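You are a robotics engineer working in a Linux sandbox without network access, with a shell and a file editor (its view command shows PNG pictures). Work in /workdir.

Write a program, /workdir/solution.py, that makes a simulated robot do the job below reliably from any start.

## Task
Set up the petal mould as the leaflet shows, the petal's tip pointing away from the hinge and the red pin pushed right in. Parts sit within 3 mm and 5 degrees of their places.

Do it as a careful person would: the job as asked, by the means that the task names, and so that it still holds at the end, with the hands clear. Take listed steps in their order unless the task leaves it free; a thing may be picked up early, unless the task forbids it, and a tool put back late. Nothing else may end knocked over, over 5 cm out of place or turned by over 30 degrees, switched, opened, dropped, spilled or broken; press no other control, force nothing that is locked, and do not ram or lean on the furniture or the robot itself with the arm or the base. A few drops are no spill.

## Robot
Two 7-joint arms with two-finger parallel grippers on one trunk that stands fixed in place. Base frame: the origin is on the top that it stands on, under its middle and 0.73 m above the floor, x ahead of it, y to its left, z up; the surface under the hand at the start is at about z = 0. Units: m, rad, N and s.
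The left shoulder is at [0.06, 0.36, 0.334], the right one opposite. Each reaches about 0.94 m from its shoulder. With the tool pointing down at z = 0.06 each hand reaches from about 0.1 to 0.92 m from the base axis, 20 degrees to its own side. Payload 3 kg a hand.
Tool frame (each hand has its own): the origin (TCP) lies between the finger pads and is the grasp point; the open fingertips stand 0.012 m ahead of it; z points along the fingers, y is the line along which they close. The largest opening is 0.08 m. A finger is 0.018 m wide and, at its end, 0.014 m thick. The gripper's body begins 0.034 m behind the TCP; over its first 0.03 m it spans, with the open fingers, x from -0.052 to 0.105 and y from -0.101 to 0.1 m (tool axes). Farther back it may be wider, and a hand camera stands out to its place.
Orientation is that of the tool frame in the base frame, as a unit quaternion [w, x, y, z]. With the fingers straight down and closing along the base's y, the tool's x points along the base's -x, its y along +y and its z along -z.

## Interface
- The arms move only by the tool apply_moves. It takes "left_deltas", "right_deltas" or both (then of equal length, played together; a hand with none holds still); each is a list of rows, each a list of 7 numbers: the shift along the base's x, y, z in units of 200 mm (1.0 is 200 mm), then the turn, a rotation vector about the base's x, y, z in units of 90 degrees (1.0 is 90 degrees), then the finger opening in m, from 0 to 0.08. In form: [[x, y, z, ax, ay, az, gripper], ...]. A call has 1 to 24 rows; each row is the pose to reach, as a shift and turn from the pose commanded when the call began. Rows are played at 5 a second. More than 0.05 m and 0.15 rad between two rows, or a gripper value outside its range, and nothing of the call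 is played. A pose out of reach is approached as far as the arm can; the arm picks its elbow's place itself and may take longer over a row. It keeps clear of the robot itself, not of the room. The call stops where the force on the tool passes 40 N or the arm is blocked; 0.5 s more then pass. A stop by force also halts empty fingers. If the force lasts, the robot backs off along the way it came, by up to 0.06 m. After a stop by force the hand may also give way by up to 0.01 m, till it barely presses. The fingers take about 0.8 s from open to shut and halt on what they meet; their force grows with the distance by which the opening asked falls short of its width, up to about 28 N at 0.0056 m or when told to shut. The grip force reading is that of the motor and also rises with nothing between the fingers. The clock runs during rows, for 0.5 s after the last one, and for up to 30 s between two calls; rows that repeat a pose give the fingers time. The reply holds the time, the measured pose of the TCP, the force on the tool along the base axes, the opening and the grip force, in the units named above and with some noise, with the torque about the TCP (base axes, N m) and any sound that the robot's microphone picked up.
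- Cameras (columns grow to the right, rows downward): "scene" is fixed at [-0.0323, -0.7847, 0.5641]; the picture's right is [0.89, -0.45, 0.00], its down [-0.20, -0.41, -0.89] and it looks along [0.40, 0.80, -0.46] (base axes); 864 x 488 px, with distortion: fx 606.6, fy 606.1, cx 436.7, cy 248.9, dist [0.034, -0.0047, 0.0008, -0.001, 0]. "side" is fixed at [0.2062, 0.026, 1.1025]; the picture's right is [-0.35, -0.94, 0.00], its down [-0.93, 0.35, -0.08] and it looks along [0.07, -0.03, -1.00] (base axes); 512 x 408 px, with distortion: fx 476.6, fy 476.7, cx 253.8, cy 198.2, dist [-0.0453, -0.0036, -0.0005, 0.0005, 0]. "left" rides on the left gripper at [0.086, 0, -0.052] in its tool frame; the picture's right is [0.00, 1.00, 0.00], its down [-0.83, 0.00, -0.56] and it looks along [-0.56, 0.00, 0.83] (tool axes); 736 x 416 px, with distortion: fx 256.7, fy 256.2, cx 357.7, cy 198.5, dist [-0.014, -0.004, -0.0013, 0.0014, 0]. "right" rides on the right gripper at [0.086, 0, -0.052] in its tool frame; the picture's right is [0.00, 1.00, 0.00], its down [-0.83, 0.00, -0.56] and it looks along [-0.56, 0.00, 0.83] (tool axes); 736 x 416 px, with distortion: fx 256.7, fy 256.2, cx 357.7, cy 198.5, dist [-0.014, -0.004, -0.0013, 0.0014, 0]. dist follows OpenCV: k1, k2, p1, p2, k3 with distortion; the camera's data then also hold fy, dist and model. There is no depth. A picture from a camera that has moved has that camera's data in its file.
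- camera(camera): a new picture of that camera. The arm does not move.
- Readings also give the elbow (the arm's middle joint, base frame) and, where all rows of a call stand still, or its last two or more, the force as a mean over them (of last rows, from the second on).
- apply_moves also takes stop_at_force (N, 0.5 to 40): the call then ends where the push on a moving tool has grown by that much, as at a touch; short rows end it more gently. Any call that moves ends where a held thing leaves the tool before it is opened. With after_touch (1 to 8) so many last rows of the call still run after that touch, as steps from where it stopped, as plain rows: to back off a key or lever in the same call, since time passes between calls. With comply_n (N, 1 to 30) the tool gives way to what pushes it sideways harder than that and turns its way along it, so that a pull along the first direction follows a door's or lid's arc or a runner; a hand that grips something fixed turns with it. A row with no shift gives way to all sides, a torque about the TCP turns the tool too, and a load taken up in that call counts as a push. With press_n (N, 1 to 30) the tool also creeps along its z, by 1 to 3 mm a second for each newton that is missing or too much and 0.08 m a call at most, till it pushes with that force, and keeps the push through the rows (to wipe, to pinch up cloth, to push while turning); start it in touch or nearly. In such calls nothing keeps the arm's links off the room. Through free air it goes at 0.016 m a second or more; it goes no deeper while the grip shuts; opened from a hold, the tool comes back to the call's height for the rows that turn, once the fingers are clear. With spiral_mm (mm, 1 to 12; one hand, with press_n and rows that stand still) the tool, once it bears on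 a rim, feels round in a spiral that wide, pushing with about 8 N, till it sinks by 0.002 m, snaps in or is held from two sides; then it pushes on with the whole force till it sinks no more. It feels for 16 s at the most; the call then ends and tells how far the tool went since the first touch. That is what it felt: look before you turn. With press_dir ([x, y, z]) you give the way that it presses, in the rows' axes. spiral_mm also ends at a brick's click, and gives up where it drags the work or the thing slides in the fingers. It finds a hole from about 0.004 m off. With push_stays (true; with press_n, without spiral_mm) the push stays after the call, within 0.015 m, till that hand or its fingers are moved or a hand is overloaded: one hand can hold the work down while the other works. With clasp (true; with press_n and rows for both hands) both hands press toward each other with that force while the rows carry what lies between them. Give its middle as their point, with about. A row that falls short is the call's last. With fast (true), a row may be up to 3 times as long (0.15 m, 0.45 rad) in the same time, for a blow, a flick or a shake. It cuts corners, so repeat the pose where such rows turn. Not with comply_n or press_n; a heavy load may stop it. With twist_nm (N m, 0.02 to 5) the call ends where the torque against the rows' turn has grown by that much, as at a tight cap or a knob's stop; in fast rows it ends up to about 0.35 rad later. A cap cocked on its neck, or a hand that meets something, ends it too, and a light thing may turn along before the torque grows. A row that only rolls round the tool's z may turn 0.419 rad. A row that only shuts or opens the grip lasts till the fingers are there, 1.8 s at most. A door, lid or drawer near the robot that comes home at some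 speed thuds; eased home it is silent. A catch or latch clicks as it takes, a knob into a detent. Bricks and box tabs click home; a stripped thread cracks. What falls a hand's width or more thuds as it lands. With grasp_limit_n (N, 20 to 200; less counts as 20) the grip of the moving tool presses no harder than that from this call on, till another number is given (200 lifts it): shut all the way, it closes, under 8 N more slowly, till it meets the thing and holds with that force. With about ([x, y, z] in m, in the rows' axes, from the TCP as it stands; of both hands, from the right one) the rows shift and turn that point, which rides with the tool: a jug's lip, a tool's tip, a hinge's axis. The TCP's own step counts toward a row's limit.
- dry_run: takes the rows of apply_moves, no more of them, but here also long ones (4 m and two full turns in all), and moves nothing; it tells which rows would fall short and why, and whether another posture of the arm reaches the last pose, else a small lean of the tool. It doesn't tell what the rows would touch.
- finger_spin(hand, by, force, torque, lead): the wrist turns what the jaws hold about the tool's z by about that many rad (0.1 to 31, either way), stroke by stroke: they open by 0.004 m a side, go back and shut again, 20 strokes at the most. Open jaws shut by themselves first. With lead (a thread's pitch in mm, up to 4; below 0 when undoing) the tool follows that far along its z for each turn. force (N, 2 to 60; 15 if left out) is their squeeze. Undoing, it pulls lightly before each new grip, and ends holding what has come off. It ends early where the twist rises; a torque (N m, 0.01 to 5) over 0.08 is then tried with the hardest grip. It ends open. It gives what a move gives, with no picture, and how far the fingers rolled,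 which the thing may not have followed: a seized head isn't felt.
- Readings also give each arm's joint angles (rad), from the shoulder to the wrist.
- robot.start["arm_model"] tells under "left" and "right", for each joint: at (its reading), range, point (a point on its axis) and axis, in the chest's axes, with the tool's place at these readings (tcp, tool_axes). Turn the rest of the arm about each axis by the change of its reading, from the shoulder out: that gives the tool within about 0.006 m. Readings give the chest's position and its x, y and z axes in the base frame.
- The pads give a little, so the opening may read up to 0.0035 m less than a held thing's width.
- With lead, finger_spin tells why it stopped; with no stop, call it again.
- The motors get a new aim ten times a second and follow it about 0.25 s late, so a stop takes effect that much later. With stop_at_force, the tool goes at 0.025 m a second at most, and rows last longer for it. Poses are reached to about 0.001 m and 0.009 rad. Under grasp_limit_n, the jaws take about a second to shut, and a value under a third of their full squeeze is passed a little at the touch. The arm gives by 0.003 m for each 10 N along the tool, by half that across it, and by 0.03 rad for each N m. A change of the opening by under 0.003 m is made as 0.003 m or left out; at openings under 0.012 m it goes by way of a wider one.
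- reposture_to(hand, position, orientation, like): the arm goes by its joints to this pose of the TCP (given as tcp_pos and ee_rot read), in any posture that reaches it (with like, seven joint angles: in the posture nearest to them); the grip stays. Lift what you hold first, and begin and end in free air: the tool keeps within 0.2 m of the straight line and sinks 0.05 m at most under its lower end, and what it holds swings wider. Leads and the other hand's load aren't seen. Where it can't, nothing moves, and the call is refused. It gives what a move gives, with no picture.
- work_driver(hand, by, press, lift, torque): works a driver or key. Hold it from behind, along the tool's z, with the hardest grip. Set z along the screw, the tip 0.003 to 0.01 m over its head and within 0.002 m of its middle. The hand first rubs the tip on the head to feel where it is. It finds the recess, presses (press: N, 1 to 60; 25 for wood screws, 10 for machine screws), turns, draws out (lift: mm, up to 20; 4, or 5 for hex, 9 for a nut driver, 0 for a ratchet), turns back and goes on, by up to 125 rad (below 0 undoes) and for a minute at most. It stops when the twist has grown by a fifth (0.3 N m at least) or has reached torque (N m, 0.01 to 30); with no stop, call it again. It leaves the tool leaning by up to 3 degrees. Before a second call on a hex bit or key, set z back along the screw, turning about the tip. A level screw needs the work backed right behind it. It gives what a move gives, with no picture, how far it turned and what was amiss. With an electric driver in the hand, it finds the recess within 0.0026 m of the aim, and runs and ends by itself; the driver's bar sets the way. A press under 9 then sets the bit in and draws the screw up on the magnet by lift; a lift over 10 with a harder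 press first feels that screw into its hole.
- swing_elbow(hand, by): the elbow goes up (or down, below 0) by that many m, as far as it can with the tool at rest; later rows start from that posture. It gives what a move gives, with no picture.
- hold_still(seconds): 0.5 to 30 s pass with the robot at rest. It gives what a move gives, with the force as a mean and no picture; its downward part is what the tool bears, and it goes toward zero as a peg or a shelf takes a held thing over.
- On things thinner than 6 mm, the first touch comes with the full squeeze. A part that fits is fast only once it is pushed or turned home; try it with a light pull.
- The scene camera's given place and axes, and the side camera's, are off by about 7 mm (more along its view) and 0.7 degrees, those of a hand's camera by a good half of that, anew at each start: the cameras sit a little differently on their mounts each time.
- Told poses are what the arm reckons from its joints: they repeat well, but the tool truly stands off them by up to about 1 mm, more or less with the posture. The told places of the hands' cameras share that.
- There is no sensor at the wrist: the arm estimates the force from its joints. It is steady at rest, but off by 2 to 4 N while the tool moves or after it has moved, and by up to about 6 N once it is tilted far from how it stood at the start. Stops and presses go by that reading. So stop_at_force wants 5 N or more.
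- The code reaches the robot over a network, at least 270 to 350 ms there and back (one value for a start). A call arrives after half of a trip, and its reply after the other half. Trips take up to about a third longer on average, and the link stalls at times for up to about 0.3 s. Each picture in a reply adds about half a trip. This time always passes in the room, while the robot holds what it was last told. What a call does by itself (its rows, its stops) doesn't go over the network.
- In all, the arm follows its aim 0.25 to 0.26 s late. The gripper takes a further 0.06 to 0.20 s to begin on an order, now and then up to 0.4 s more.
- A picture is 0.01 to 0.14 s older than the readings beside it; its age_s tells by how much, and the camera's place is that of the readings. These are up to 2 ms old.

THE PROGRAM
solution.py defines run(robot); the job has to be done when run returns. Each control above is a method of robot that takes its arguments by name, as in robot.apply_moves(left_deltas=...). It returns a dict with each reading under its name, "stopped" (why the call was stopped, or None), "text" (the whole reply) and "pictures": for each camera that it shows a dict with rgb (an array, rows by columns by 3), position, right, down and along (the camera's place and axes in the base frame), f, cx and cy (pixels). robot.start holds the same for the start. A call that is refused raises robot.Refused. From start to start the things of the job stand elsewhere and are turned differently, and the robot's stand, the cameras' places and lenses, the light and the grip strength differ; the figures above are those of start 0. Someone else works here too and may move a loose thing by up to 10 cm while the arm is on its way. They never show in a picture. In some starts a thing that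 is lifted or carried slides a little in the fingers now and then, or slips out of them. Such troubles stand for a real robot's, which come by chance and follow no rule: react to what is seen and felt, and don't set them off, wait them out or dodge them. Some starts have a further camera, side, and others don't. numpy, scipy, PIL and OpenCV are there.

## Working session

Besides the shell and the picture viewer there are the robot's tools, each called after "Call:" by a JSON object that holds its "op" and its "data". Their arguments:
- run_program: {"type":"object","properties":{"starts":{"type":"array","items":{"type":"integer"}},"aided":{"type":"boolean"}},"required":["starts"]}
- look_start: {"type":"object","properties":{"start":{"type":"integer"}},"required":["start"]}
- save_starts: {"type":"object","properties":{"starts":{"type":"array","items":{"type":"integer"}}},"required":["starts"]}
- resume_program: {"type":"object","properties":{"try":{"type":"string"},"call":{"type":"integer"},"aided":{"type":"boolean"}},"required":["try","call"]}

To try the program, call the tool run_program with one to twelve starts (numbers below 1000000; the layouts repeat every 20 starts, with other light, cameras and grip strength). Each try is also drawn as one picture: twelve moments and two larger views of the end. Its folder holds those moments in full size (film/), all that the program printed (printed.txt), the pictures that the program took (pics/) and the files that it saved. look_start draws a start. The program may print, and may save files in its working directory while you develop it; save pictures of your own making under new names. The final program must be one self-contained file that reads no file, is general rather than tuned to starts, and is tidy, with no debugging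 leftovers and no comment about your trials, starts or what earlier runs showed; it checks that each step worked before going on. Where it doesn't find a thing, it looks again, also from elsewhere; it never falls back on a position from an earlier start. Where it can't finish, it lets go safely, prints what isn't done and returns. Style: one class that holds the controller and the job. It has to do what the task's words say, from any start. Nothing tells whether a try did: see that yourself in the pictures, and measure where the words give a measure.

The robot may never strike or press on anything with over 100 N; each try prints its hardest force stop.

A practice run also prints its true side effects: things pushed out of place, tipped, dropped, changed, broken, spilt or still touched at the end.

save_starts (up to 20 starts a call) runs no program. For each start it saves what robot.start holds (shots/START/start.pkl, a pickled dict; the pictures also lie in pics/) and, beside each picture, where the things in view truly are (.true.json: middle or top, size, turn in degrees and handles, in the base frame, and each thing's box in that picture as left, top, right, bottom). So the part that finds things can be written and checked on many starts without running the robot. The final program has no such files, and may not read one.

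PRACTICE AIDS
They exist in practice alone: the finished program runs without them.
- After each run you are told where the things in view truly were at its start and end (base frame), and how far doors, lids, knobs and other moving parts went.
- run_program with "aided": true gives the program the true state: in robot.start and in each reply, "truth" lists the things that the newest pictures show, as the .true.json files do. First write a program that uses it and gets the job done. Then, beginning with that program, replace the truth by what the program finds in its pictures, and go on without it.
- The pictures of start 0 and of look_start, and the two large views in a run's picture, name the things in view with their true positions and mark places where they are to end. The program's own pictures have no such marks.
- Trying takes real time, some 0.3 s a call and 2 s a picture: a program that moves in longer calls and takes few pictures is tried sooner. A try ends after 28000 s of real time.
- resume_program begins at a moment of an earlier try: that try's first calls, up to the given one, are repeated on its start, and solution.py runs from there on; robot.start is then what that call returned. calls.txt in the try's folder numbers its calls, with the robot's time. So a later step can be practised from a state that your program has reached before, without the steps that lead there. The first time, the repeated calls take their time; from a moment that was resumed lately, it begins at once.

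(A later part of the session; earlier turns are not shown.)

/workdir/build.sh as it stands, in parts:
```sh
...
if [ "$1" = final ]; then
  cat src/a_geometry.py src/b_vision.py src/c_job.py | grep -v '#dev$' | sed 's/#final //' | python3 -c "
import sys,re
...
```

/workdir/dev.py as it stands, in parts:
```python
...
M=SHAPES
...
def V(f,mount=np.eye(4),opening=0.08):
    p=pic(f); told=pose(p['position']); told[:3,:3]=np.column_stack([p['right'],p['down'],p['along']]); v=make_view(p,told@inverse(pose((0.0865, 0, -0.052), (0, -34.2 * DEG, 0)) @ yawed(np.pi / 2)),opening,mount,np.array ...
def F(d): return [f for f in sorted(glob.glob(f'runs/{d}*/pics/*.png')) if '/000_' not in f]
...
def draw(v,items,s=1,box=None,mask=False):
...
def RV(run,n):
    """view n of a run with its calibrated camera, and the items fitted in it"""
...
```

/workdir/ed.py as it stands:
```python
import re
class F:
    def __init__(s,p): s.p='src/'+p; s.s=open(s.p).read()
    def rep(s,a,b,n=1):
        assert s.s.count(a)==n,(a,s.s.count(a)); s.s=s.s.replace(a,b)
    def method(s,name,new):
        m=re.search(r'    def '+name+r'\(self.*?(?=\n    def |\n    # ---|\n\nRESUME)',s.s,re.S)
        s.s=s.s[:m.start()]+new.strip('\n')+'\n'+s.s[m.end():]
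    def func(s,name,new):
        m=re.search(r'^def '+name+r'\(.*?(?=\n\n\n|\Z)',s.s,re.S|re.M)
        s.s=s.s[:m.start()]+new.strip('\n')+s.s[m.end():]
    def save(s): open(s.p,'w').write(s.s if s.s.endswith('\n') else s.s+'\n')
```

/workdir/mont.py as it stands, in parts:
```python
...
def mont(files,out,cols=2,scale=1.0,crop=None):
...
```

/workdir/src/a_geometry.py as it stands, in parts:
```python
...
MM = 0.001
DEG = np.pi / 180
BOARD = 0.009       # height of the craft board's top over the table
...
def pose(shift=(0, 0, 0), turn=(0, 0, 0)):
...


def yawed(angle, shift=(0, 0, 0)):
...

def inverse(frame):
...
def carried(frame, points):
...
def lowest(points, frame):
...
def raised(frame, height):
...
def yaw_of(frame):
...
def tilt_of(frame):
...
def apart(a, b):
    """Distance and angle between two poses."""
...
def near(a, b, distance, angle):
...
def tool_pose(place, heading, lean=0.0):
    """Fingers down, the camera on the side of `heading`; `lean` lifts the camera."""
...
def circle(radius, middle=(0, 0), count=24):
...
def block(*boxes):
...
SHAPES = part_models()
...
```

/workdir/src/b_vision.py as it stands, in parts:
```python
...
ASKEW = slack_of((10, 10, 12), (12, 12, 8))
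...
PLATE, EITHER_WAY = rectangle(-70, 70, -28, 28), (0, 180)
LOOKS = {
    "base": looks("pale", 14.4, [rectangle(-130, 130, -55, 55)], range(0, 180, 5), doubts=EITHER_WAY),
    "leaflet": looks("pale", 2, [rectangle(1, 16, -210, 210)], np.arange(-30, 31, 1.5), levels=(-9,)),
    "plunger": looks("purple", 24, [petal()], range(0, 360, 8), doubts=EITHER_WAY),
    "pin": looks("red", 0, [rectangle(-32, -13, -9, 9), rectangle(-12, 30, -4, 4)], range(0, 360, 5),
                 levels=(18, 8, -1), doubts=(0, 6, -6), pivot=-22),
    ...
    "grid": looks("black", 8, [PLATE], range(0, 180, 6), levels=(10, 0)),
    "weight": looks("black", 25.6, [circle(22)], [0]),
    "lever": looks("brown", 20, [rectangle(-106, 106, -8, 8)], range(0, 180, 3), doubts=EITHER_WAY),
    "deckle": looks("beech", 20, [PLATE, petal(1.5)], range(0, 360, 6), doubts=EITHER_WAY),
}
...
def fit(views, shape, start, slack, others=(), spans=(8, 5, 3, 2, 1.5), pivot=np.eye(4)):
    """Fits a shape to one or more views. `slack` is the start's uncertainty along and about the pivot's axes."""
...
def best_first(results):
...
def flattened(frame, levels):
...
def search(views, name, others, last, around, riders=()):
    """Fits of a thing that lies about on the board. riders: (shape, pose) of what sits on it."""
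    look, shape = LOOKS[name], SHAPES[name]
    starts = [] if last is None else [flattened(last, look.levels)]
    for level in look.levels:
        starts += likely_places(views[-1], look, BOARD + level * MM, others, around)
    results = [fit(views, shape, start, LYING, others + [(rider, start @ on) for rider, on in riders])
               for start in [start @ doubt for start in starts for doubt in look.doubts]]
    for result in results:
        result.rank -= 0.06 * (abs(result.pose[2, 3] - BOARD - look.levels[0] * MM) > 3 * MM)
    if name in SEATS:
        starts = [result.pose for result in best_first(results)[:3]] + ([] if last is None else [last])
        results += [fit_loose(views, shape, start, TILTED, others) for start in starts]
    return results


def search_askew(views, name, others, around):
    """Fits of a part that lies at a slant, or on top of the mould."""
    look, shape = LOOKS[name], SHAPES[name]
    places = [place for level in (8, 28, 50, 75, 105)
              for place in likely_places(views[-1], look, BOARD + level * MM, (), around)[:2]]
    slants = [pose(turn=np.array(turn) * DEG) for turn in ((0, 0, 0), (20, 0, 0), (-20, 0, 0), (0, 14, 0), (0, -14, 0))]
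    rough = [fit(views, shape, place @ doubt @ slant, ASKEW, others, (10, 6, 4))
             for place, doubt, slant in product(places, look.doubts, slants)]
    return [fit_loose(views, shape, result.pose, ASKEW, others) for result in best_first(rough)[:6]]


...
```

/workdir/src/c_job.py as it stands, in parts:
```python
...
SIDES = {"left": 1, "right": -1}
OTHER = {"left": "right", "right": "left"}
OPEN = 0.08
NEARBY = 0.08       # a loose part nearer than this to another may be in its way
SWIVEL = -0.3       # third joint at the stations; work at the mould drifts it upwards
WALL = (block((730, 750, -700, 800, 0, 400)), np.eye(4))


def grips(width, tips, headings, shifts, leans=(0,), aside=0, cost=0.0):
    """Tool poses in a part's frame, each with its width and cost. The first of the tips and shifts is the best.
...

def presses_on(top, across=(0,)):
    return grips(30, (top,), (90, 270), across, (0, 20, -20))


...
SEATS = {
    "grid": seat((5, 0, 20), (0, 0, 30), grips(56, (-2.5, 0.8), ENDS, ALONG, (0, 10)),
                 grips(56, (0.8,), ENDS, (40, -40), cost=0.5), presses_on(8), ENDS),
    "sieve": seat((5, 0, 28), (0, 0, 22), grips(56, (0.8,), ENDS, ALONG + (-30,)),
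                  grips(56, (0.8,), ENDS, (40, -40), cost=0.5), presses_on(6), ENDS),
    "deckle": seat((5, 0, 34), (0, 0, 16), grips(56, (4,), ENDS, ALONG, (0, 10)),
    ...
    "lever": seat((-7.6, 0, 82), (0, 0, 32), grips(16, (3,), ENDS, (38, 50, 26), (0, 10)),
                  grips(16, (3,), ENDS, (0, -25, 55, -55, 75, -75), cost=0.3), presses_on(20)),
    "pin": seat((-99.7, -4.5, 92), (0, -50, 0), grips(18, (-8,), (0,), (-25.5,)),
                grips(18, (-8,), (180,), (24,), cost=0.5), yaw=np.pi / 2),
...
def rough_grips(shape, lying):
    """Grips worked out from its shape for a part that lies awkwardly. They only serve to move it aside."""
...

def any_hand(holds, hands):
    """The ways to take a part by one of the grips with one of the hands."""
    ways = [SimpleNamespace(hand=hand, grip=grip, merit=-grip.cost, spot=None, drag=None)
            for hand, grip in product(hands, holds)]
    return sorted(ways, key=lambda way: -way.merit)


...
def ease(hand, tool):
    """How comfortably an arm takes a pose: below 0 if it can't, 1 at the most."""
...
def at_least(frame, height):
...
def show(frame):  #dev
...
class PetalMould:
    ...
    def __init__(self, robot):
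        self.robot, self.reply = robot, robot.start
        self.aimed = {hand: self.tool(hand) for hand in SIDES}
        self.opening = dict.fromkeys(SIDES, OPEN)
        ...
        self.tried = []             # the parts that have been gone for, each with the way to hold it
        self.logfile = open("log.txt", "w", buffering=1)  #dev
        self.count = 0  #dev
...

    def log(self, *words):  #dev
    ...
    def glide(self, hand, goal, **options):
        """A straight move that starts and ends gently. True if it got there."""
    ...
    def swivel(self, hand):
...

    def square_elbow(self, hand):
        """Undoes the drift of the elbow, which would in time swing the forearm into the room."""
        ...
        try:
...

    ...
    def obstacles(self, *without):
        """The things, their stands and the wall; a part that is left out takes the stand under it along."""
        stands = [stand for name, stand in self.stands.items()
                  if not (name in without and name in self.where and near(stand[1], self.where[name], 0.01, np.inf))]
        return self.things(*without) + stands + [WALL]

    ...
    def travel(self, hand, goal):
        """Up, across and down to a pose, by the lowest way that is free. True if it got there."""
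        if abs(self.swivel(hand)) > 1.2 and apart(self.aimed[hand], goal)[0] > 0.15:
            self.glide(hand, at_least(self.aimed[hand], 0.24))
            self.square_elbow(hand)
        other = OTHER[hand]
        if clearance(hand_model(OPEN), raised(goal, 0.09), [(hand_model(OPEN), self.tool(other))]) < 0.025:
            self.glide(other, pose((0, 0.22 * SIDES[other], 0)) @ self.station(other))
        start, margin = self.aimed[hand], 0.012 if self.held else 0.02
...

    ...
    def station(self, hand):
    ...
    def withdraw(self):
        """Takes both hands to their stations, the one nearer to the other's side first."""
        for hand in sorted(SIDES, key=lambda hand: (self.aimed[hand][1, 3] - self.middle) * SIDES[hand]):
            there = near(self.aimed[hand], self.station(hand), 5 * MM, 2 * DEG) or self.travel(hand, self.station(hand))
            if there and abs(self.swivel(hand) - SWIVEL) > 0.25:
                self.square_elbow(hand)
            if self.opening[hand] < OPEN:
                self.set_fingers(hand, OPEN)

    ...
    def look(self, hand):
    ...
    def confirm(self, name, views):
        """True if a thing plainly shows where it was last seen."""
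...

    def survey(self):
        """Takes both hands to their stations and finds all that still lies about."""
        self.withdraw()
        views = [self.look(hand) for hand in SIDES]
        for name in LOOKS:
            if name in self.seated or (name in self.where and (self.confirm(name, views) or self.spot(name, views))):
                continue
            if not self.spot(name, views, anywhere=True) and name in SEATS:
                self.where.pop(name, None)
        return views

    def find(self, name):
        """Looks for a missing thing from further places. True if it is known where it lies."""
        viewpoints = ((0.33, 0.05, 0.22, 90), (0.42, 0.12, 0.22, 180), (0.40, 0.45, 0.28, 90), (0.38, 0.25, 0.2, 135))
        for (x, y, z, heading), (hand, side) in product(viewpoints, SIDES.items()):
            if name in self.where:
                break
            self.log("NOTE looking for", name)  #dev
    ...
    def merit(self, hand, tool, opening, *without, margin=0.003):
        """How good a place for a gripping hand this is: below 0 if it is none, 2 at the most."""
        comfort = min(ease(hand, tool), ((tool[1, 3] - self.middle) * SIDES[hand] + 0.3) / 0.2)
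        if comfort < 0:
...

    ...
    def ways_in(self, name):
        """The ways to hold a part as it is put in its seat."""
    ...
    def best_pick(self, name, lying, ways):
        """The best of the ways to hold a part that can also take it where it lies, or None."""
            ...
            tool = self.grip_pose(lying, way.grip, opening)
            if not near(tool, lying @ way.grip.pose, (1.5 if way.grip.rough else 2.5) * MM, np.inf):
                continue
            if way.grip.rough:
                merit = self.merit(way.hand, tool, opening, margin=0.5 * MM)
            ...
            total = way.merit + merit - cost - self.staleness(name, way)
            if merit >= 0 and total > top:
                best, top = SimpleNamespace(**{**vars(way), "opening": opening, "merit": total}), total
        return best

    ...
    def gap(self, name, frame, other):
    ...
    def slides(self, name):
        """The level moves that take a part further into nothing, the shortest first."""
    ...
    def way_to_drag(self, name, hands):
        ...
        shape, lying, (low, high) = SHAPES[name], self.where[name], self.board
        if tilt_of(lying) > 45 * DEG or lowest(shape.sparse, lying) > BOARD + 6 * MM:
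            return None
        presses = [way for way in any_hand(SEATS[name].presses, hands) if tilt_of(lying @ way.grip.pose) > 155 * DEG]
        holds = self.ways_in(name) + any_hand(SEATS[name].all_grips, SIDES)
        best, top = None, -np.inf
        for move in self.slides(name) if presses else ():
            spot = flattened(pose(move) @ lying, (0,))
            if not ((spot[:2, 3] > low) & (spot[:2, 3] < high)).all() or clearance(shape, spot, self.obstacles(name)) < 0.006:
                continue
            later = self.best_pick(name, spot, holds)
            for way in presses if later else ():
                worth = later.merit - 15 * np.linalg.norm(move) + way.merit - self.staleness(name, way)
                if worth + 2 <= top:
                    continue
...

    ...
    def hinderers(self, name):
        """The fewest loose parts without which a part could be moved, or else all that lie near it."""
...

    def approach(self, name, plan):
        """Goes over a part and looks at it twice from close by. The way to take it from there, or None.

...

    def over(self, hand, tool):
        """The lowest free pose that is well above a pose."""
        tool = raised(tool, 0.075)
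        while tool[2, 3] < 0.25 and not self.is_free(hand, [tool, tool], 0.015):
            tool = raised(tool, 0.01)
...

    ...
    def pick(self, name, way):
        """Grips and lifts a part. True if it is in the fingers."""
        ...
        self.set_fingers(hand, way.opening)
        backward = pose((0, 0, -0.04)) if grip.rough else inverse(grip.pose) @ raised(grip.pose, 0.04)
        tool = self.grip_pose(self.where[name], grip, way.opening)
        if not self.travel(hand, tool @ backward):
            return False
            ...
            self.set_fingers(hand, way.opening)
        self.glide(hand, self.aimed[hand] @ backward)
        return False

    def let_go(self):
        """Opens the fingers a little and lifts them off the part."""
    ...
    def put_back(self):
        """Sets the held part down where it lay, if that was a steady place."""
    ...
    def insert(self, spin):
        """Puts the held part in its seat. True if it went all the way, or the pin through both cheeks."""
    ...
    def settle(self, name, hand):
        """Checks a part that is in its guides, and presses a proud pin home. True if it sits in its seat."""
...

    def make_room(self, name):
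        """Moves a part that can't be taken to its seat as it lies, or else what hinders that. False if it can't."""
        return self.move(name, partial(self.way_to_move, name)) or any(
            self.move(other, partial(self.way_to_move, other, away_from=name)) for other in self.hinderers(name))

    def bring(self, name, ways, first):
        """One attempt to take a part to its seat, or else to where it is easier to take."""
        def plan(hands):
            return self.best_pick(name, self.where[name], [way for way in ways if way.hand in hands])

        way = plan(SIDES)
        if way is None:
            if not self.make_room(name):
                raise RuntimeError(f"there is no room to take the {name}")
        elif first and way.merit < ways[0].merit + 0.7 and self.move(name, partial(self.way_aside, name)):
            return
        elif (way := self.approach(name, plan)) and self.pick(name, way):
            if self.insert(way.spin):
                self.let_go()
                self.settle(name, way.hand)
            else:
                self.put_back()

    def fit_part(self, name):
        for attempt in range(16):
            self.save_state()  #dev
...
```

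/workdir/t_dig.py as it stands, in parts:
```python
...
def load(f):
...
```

```bash
cd /workdir && python3 - <<'EOF'
from ed import F
import re
f=F('b_vision.py')
f.func('looks','''
def looks(colour, height, outlines, yaws, levels=(0,), doubts=(0,), pivot=0, tumbles=()):
    """How a thing looks from above: outlines at a height over its origin, which lies at one of the levels.

    doubts: turns about the pivot, a place on its X axis, that the outlines hardly tell apart.
    tumbles: the poses, from its upright one, in which it can rest on its side.
    """
    about = pose((pivot * MM, 0, 0))
    return SimpleNamespace(colour=colour, height=height, outlines=outlines, yaws=yaws, levels=levels, tumbles=tumbles,
                           doubts=[about @ yawed(doubt * DEG) @ inverse(about) for doubt in doubts])


def on_its_side(width, height, yaws=(0,)):
    return [yawed(yaw * DEG) @ pose(np.array([0, side * height, width]) * MM / 2, (side * np.pi / 2, 0, 0))
            for yaw, side in product(yaws, (1, -1))]
''')
f.rep("range(0, 360, 8), doubts=EITHER_WAY),","range(0, 360, 8), doubts=EITHER_WAY, tumbles=on_its_side(43, 28)),")
f.rep("[circle(22)], [0]),","[circle(22)], [0], tumbles=on_its_side(44, 26, range(0, 180, 30))[::2]),")
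f.rep("range(0, 180, 3), doubts=EITHER_WAY),","range(0, 180, 3), doubts=EITHER_WAY,\n                   tumbles=on_its_side(16, 20)),")
f.rep("range(0, 360, 6), doubts=EITHER_WAY),","range(0, 360, 6), doubts=EITHER_WAY,\n                    tumbles=on_its_side(56, 20)),")
f.rep('''    if name in SEATS:
        starts = [result.pose for result in best_first(results)[:3]] + ([] if last is None else [last])
''','''    if name in SEATS:
        starts = [result.pose for result in best_first(results)[:3]]
        if all(result.rank < 0.88 for result in results):
            starts += [start @ doubt @ tumble for start, doubt, tumble in product(starts[:1], look.doubts, look.tumbles)]
        starts += [] if last is None else [last]
''')
f.rep('''    rough = [fit(views, shape, place @ doubt @ slant, ASKEW, others, (10, 6, 4))
             for place, doubt, slant in product(places, look.doubts, slants)]
''','''    starts = [place @ doubt @ slant for place, doubt, slant in product(places, look.doubts, slants)]
    starts += [flattened(place, (0,)) @ doubt @ tumble for place, doubt, tumble in product(places[:3], look.doubts, look.tumbles)]
    rough = [fit(views, shape, start, ASKEW, others, (10, 6, 4)) for start in starts]
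''')
f.save()

f=F('c_job.py')
f.rep('''SWIVEL = -0.3       # third joint at the stations; work at the mould drifts it upwards
WALL = (block((730, 750, -700, 800, 0, 400)), np.eye(4))
''','''AT_STATION = (0.3, -0.55, -0.3, 2.6, -0.15, 1.2, 0.1)      # joint angles that keep the elbow tucked in
WALLS = block((730, 750, -700, 620, 0, 400), (100, 750, 600, 620, 0, 400))      # y from the work's middle
''')
f.rep("stands + [WALL]","stands + [(WALLS, pose((0, self.middle, 0)))]")
f.rep("and the wall; a part","and the walls; a part")
f.func('presses_on','''
def presses_on(top, across=(0,), roll=0):
    """The fingertips set on a face of a part, which lies on top after a roll about the part's X axis."""
    found = grips(30, (top,), (90, 270), across, (0, 20, -20))
    for press in found:
        press.pose = pose(turn=(-roll * DEG, 0, 0)) @ press.pose
    return found
''')
f.rep("cost=0.3), presses_on(20)),","cost=0.3),\n                  presses_on(20) + presses_on(8, (10, -10), 90) + presses_on(8, (10, -10), -90)),")
f.method('swivel','')
f.method('square_elbow','''
    def reposture(self, hand, tool, like):
        """Goes to a pose by the joints, from a safe height. That undoes the elbow's drift. True if it got there."""
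        if self.aimed[hand][2, 3] < 0.2 and not self.glide(hand, at_least(self.aimed[hand], 0.21)):
            return False
        try:
            self.reply = self.robot.reposture_to(
                hand=hand, position=tool[:3, 3].tolist(), like=list(like),
                orientation=np.roll(Rotation.from_matrix(tool[:3, :3]).as_quat(), 1).tolist())
        except self.robot.Refused as refusal:  #dev
            self.log("reposture refused", refusal)  #dev
        #final except self.robot.Refused:
            return False
        self.aimed[hand] = self.tool(hand)
        self.count += 1  #dev
        self.log("  reposture", hand, show(inverse(tool) @ self.tool(hand)), "q", np.round(self.reply[hand + "_joint angles"], 2).tolist(), ";", self.reply["stopped"] or "")  #dev
        for line in self.reply["text"].split("\\n"):  #dev
            if "leant" in line or "heard" in line:  #dev
                self.log("   TEXT", line[:300])  #dev
        return near(self.tool(hand), tool, 5 * MM, 2 * DEG)
''')
f.rep('''        if abs(self.swivel(hand)) > 1.2 and apart(self.aimed[hand], goal)[0] > 0.15:
            self.glide(hand, at_least(self.aimed[hand], 0.24))
            self.square_elbow(hand)
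        other = OTHER[hand]
''','''        q, other = self.reply[hand + "_joint angles"], OTHER[hand]
        if abs(q[2]) > 1.2 and apart(self.aimed[hand], goal)[0] > 0.15:
            self.log("NOTE elbow", hand, q)  #dev
            self.glide(hand, at_least(self.aimed[hand], 0.24))
            self.reposture(hand, self.aimed[hand], (q[0] + q[2], q[1] * np.cos(q[2]), 0, q[3], 0, q[5], q[6]))
''')
f.rep("pose((0, 0.22 * SIDES[other], 0))","pose((0, 0.14 * SIDES[other], 0))")
f.rep("SIDES[hand] + 0.3) / 0.2)","SIDES[hand] + 0.2) / 0.1)")
f.rep('''            there = near(self.aimed[hand], self.station(hand), 5 * MM, 2 * DEG) or self.travel(hand, self.station(hand))
            if there and abs(self.swivel(hand) - SWIVEL) > 0.25:
                self.square_elbow(hand)
''','''            station = self.station(hand)
            if not near(self.aimed[hand], station, 5 * MM, 2 * DEG) and not self.reposture(hand, station, AT_STATION):
                self.travel(hand, station)
''')
f.method('survey','''
    def survey(self):
        """Takes both hands to their stations and finds all that still lies about."""
        self.withdraw()
        views = [self.look(hand) for hand in SIDES]
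        missing = [name for name in LOOKS if name not in self.seated and not (
            name in self.where and (self.confirm(name, views) or self.spot(name, views))
            or self.spot(name, views, anywhere=True))]
        for name in missing:
            if name in SEATS and name in self.where and not self.covered(name):
                del self.where[name]
        return views

    def covered(self, name):
        """True if another loose part has come to lie on a part."""
        return any(self.gap(name, self.where[name], other) < 3 * MM for other in SEATS if other in self.where and other != name)
''')
f.rep('''            if not near(tool, lying @ way.grip.pose, (1.5 if way.grip.rough else 2.5) * MM, np.inf):
                continue
''','''            if tilt_of(tool) < 130 * DEG or not near(tool, lying @ way.grip.pose, (1.5 if way.grip.rough else 2.5) * MM, np.inf):
                continue
''')
f.rep('''            if merit >= 0 and total > top:
                best, top = SimpleNamespace(**{**vars(way), "opening": opening''','''            if merit >= 0 and total > top and self.merit(way.hand, tool @ backing(way.grip), opening) >= 0:
                best, top = SimpleNamespace(**{**vars(way), "opening": opening''')
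f.rep('''def any_hand(''','''def backing(grip):
    """The tool's move, in its own axes, that takes the open fingers off a part."""
    return pose((0, 0, -0.04)) if grip.rough else inverse(grip.pose) @ raised(grip.pose, 0.04)


def any_hand(''')
f.rep('''        backward = pose((0, 0, -0.04)) if grip.rough else inverse(grip.pose) @ raised(grip.pose, 0.04)
''','')
f.rep("tool @ backward)","tool @ backing(grip))"); f.rep("self.aimed[hand] @ backward)","self.aimed[hand] @ backing(grip))")
f.rep('''        if tilt_of(lying) > 45 * DEG or lowest(shape.sparse, lying) > BOARD + 6 * MM:
            return None
        presses = [way for way in any_hand(SEATS[name].presses, hands) if tilt_of(lying @ way.grip.pose) > 155 * DEG]
        holds = self.ways_in(name) + any_hand(SEATS[name].all_grips, SIDES)
        best, top = None, -np.inf
        for move in self.slides(name) if presses else ():
            spot = flattened(pose(move) @ lying, (0,))
''','''        presses = [way for way in any_hand(SEATS[name].presses, hands) if tilt_of(lying @ way.grip.pose) > 155 * DEG]
        if not presses or lowest(shape.sparse, lying) > BOARD + 6 * MM:
            return None
        if tilt_of(lying) < 45 * DEG:
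            level, holds = flattened(lying, (0,)), self.ways_in(name) + any_hand(SEATS[name].all_grips, SIDES)
        else:
            level, holds = lying, any_hand(rough_grips(shape, lying), SIDES)[:30]
        best, top = None, -np.inf
        for move in self.slides(name):
            spot = pose(move) @ level
''')
f.method('approach','''
    def study(self, name, hand, heading):
        """Looks at a part twice from close above it. True if it shows."""
        shape, lying = SHAPES[name], self.where[name]
        tool = tool_pose((*lying[:2, 3], carried(lying, shape.sparse)[:, 2].max()), heading, 10 * DEG)
        beside = max((tool @ pose((0, shift, 0)) for shift in (0.05, -0.05)), key=lambda stop: ease(hand, stop) - stop[0, 3])
        views = [self.look(hand) for stop in (beside, tool) if self.travel(hand, self.over(hand, stop))]
        return bool(views) and self.spot(name, views, together=True)

    def approach(self, name, plan):
        """Goes over a part and studies it. The way to take it from there, or None.

        plan: gives the best way to take the part as it now lies, with one of the given hands.
        """
        way = plan(SIDES)
        if way is None:
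            place = self.where[name][:3, 3]
            sides = sorted(product(SIDES, np.arange(4) * np.pi / 2),
                           key=lambda side: -self.merit(side[0], tool_pose(place + (0, 0, 0.12), side[1], 10 * DEG), OPEN))
            self.studies += 1
            self.log("NOTE study", name)  #dev
            self.study(name, *sides[self.studies % 3])
            return None
        for _ in range(3):
            hand, tool = way.hand, self.where[name] @ way.grip.pose
            self.tried.append((name, way))
            self.log("way", name, hand, show(way.grip.pose), way.opening, round(way.merit, 2), "ROUGH" * way.grip.rough)  #dev
            way = self.study(name, hand, yaw_of(tool)) and plan([hand])
            if not way:
                break
            if near(tool, self.where[name] @ way.grip.pose, 0.12, 70 * DEG):
                return way
        return None
''')
f.rep("        tool = raised(tool, 0.075)\n","        tool = raised(tool, 0.075)\n")
f.rep('''        self.logfile = open''','''        self.studies = 0            # how often a part without a way to take it has been looked at
        self.logfile = open''')
f.method('make_room','''
    def make_room(self, name):
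        """Moves a part that can't be taken to its seat as it lies, or else what hinders that."""
        if not self.move(name, partial(self.way_to_move, name)):
            any(self.move(other, partial(self.way_to_move, other, away_from=name)) for other in self.hinderers(name))
''')
f.method('bring','''
    def bring(self, name, ways, first):
        """One attempt to take a part to its seat, or else to where it is easier to take."""
        def plan(hands):
            return self.best_pick(name, self.where[name], [way for way in ways if way.hand in hands])

        way = plan(SIDES)
        if first and way and way.merit < ways[0].merit + 0.7 and self.move(name, partial(self.way_aside, name)):
            return
        way = self.approach(name, plan)
        if way is None:
            if plan(SIDES) is None:
                self.make_room(name)
        elif self.pick(name, way):
            if self.insert(way.spin):
                self.let_go()
                self.settle(name, way.hand)
            else:
                self.put_back()
''')
f.s=re.sub(r'\n\n\n+    def ','\n\n    def ',f.s)
f.save()
EOF
grep -n "SWIVEL\|swivel\|square_elbow" src/*.py; ./build.sh
cat > t_see.py <<'EOF'
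"""t_see.py RUN name state n1,n2 ... : search a part in saved views (stereo if joined by a comma)"""
from t_dig import *
run,name=sys.argv[1:3]; j=load(f'runs/{run}/state{sys.argv[3]}.pkl'); j.log=lambda *a: print(*[np.round(x) if isinstance(x,np.ndarray) else x for x in a]); j.shot=lambda *a: None
S=pickle.load(open(f'runs/{run}/shots.pkl','rb')); ims=[]
for a in sys.argv[4:]:
    views=[]
    for n in map(int,a.split(',')):
        v,_=RV(run,n); v.number=n
        if not any(s[0]==n for s in S):
            hand=[l for l in open(f'runs/{run}/calls.txt') if l.split()[0]==str(n)][0]
            v.camera=v.told@j.mount['left' if 'left' in hand else 'right']
        views.append(v)
    t=time.time(); last=j.where.get(name); j.spot(name,views,anywhere=last is None,together=True); print('   ',np.round(show(j.where[name])),'%.0fs'%(time.time()-t))
    ims+=[draw(v,[(M[name],j.where[name])],1) for v in views]
    if last is not None: j.where[name]=last
mont(ims,'v/m.png',2)
EOF
grep -E "^(31[1-9]|32[0-9]|330) " runs/020_start60/calls.txt | grep camera | cut -c1-80; ls runs/020_start60/state3*
```

```text
1705 solution.py
312 686.3 s camera
313 686.8 s camera
317 715.1 s camera
319 717.5 s camera
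323 748.0 s camera
324 748.5 s camera
328 773.5 s camera
330 776.0 s camera
runs/020_start60/state313.pkl
runs/020_start60/state324.pkl
runs/020_start60/state335.pkl
runs/020_start60/state347.pkl
runs/020_start60/state360.pkl
runs/020_start60/state372.pkl
runs/020_start60/state385.pkl
runs/020_start60/state392.pkl
runs/020_start60/state399.pkl
```

```bash
cd /workdir && sed -i "s/v.name=f.split('\/')\[-1\]\[:-4\]; return v/v.name=f.split('\/')[-1][:-4]; v.file=f; return v/" dev.py && sed -i "s/            hand=\[l for.*/            hand=v.file/" t_see.py && export OMP_NUM_THREADS=1 && python3 t_see.py 020_start60 lever 313 317,319 313 | cut -c1-150
```

```text
spot lever 319 [354. -33.  17. -92.  90.] rank 0.76 e 0.86 c 1.00 s 0.99 MOVED
    [354. -33.  17. -92.  90.] 17s
spot lever 313 [333. -42.  18. -92.  89.] rank 0.51 e 0.79 c 0.78 s 0.96 MOVED
    [333. -42.  18. -92.  89.] 10s
```

View /workdir/v/m.png

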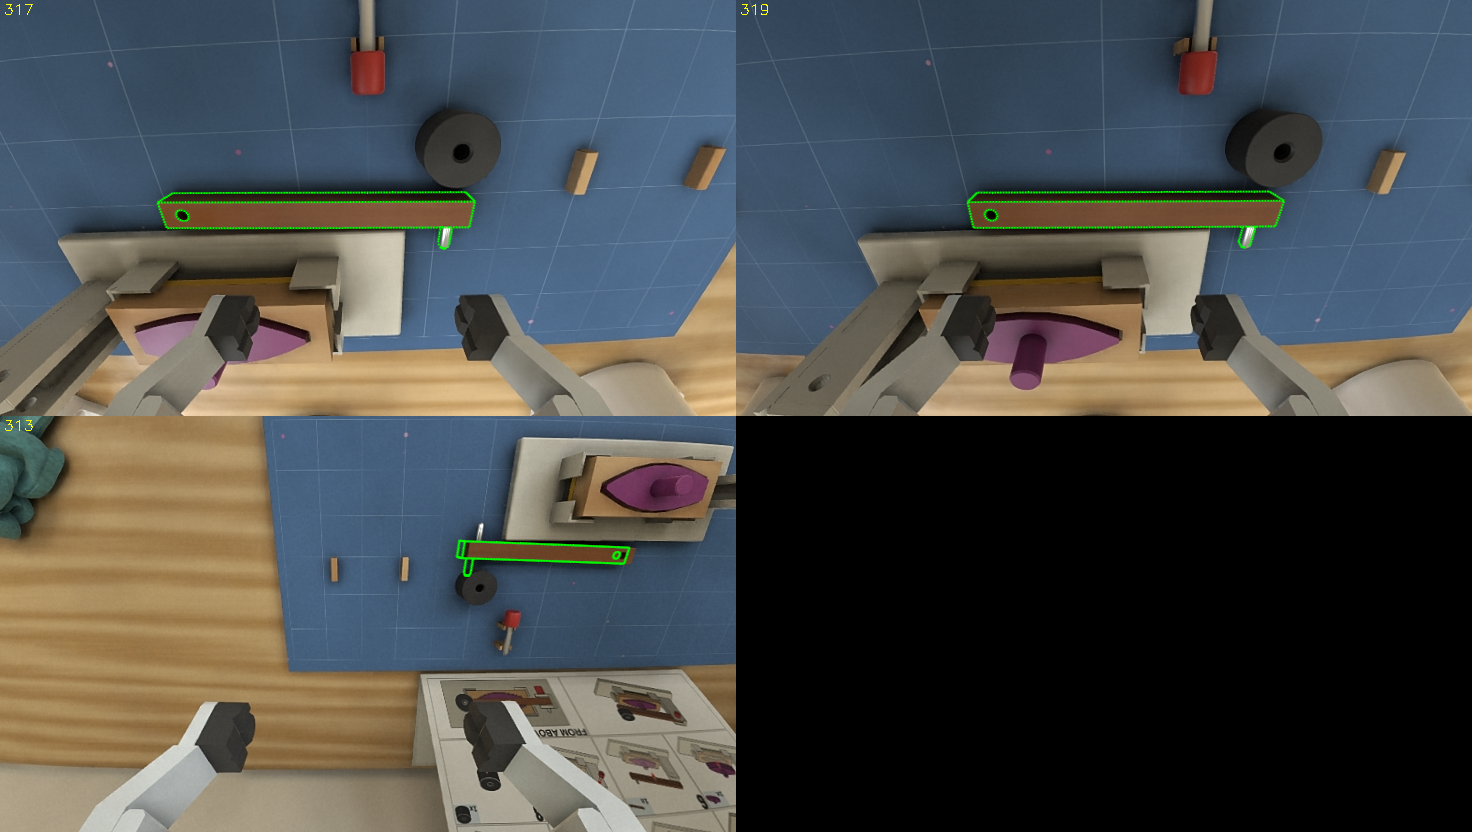

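```bash
cd /workdir && wc -l src/*.py && cat build.sh
```

```text
  276 src/a_geometry.py
  423 src/b_vision.py
 1006 src/c_job.py
 1705 total
#!/bin/bash
# build.sh [final | dev [RUN/stateN.pkl]] ; DROPS=p build.sh injects drops
cd /workdir
if [ "$1" = final ]; then
  cat src/a_geometry.py src/b_vision.py src/c_job.py | grep -v '#dev$' | sed 's/#final //' | python3 -c "
import sys,re
s=sys.stdin.read()
s=re.sub(r'\n{4,}','\n\n\n',s); s=re.sub(r'\n{3,}(    \S)',r'\n\n\1',s)
sys.stdout.write(s)" > solution.py
else cat src/a_geometry.py src/b_vision.py src/c_job.py > solution.py; fi
if [ -n "$2" ]; then sed -i "s#^RESUME = None#RESUME = '/workdir/runs/$2'#" solution.py; fi
if [ -n "$DROPS" ]; then sed -i "s#^DROPS = 0#DROPS = $DROPS#" solution.py; fi
python3 -m py_compile solution.py && wc -l solution.py
```

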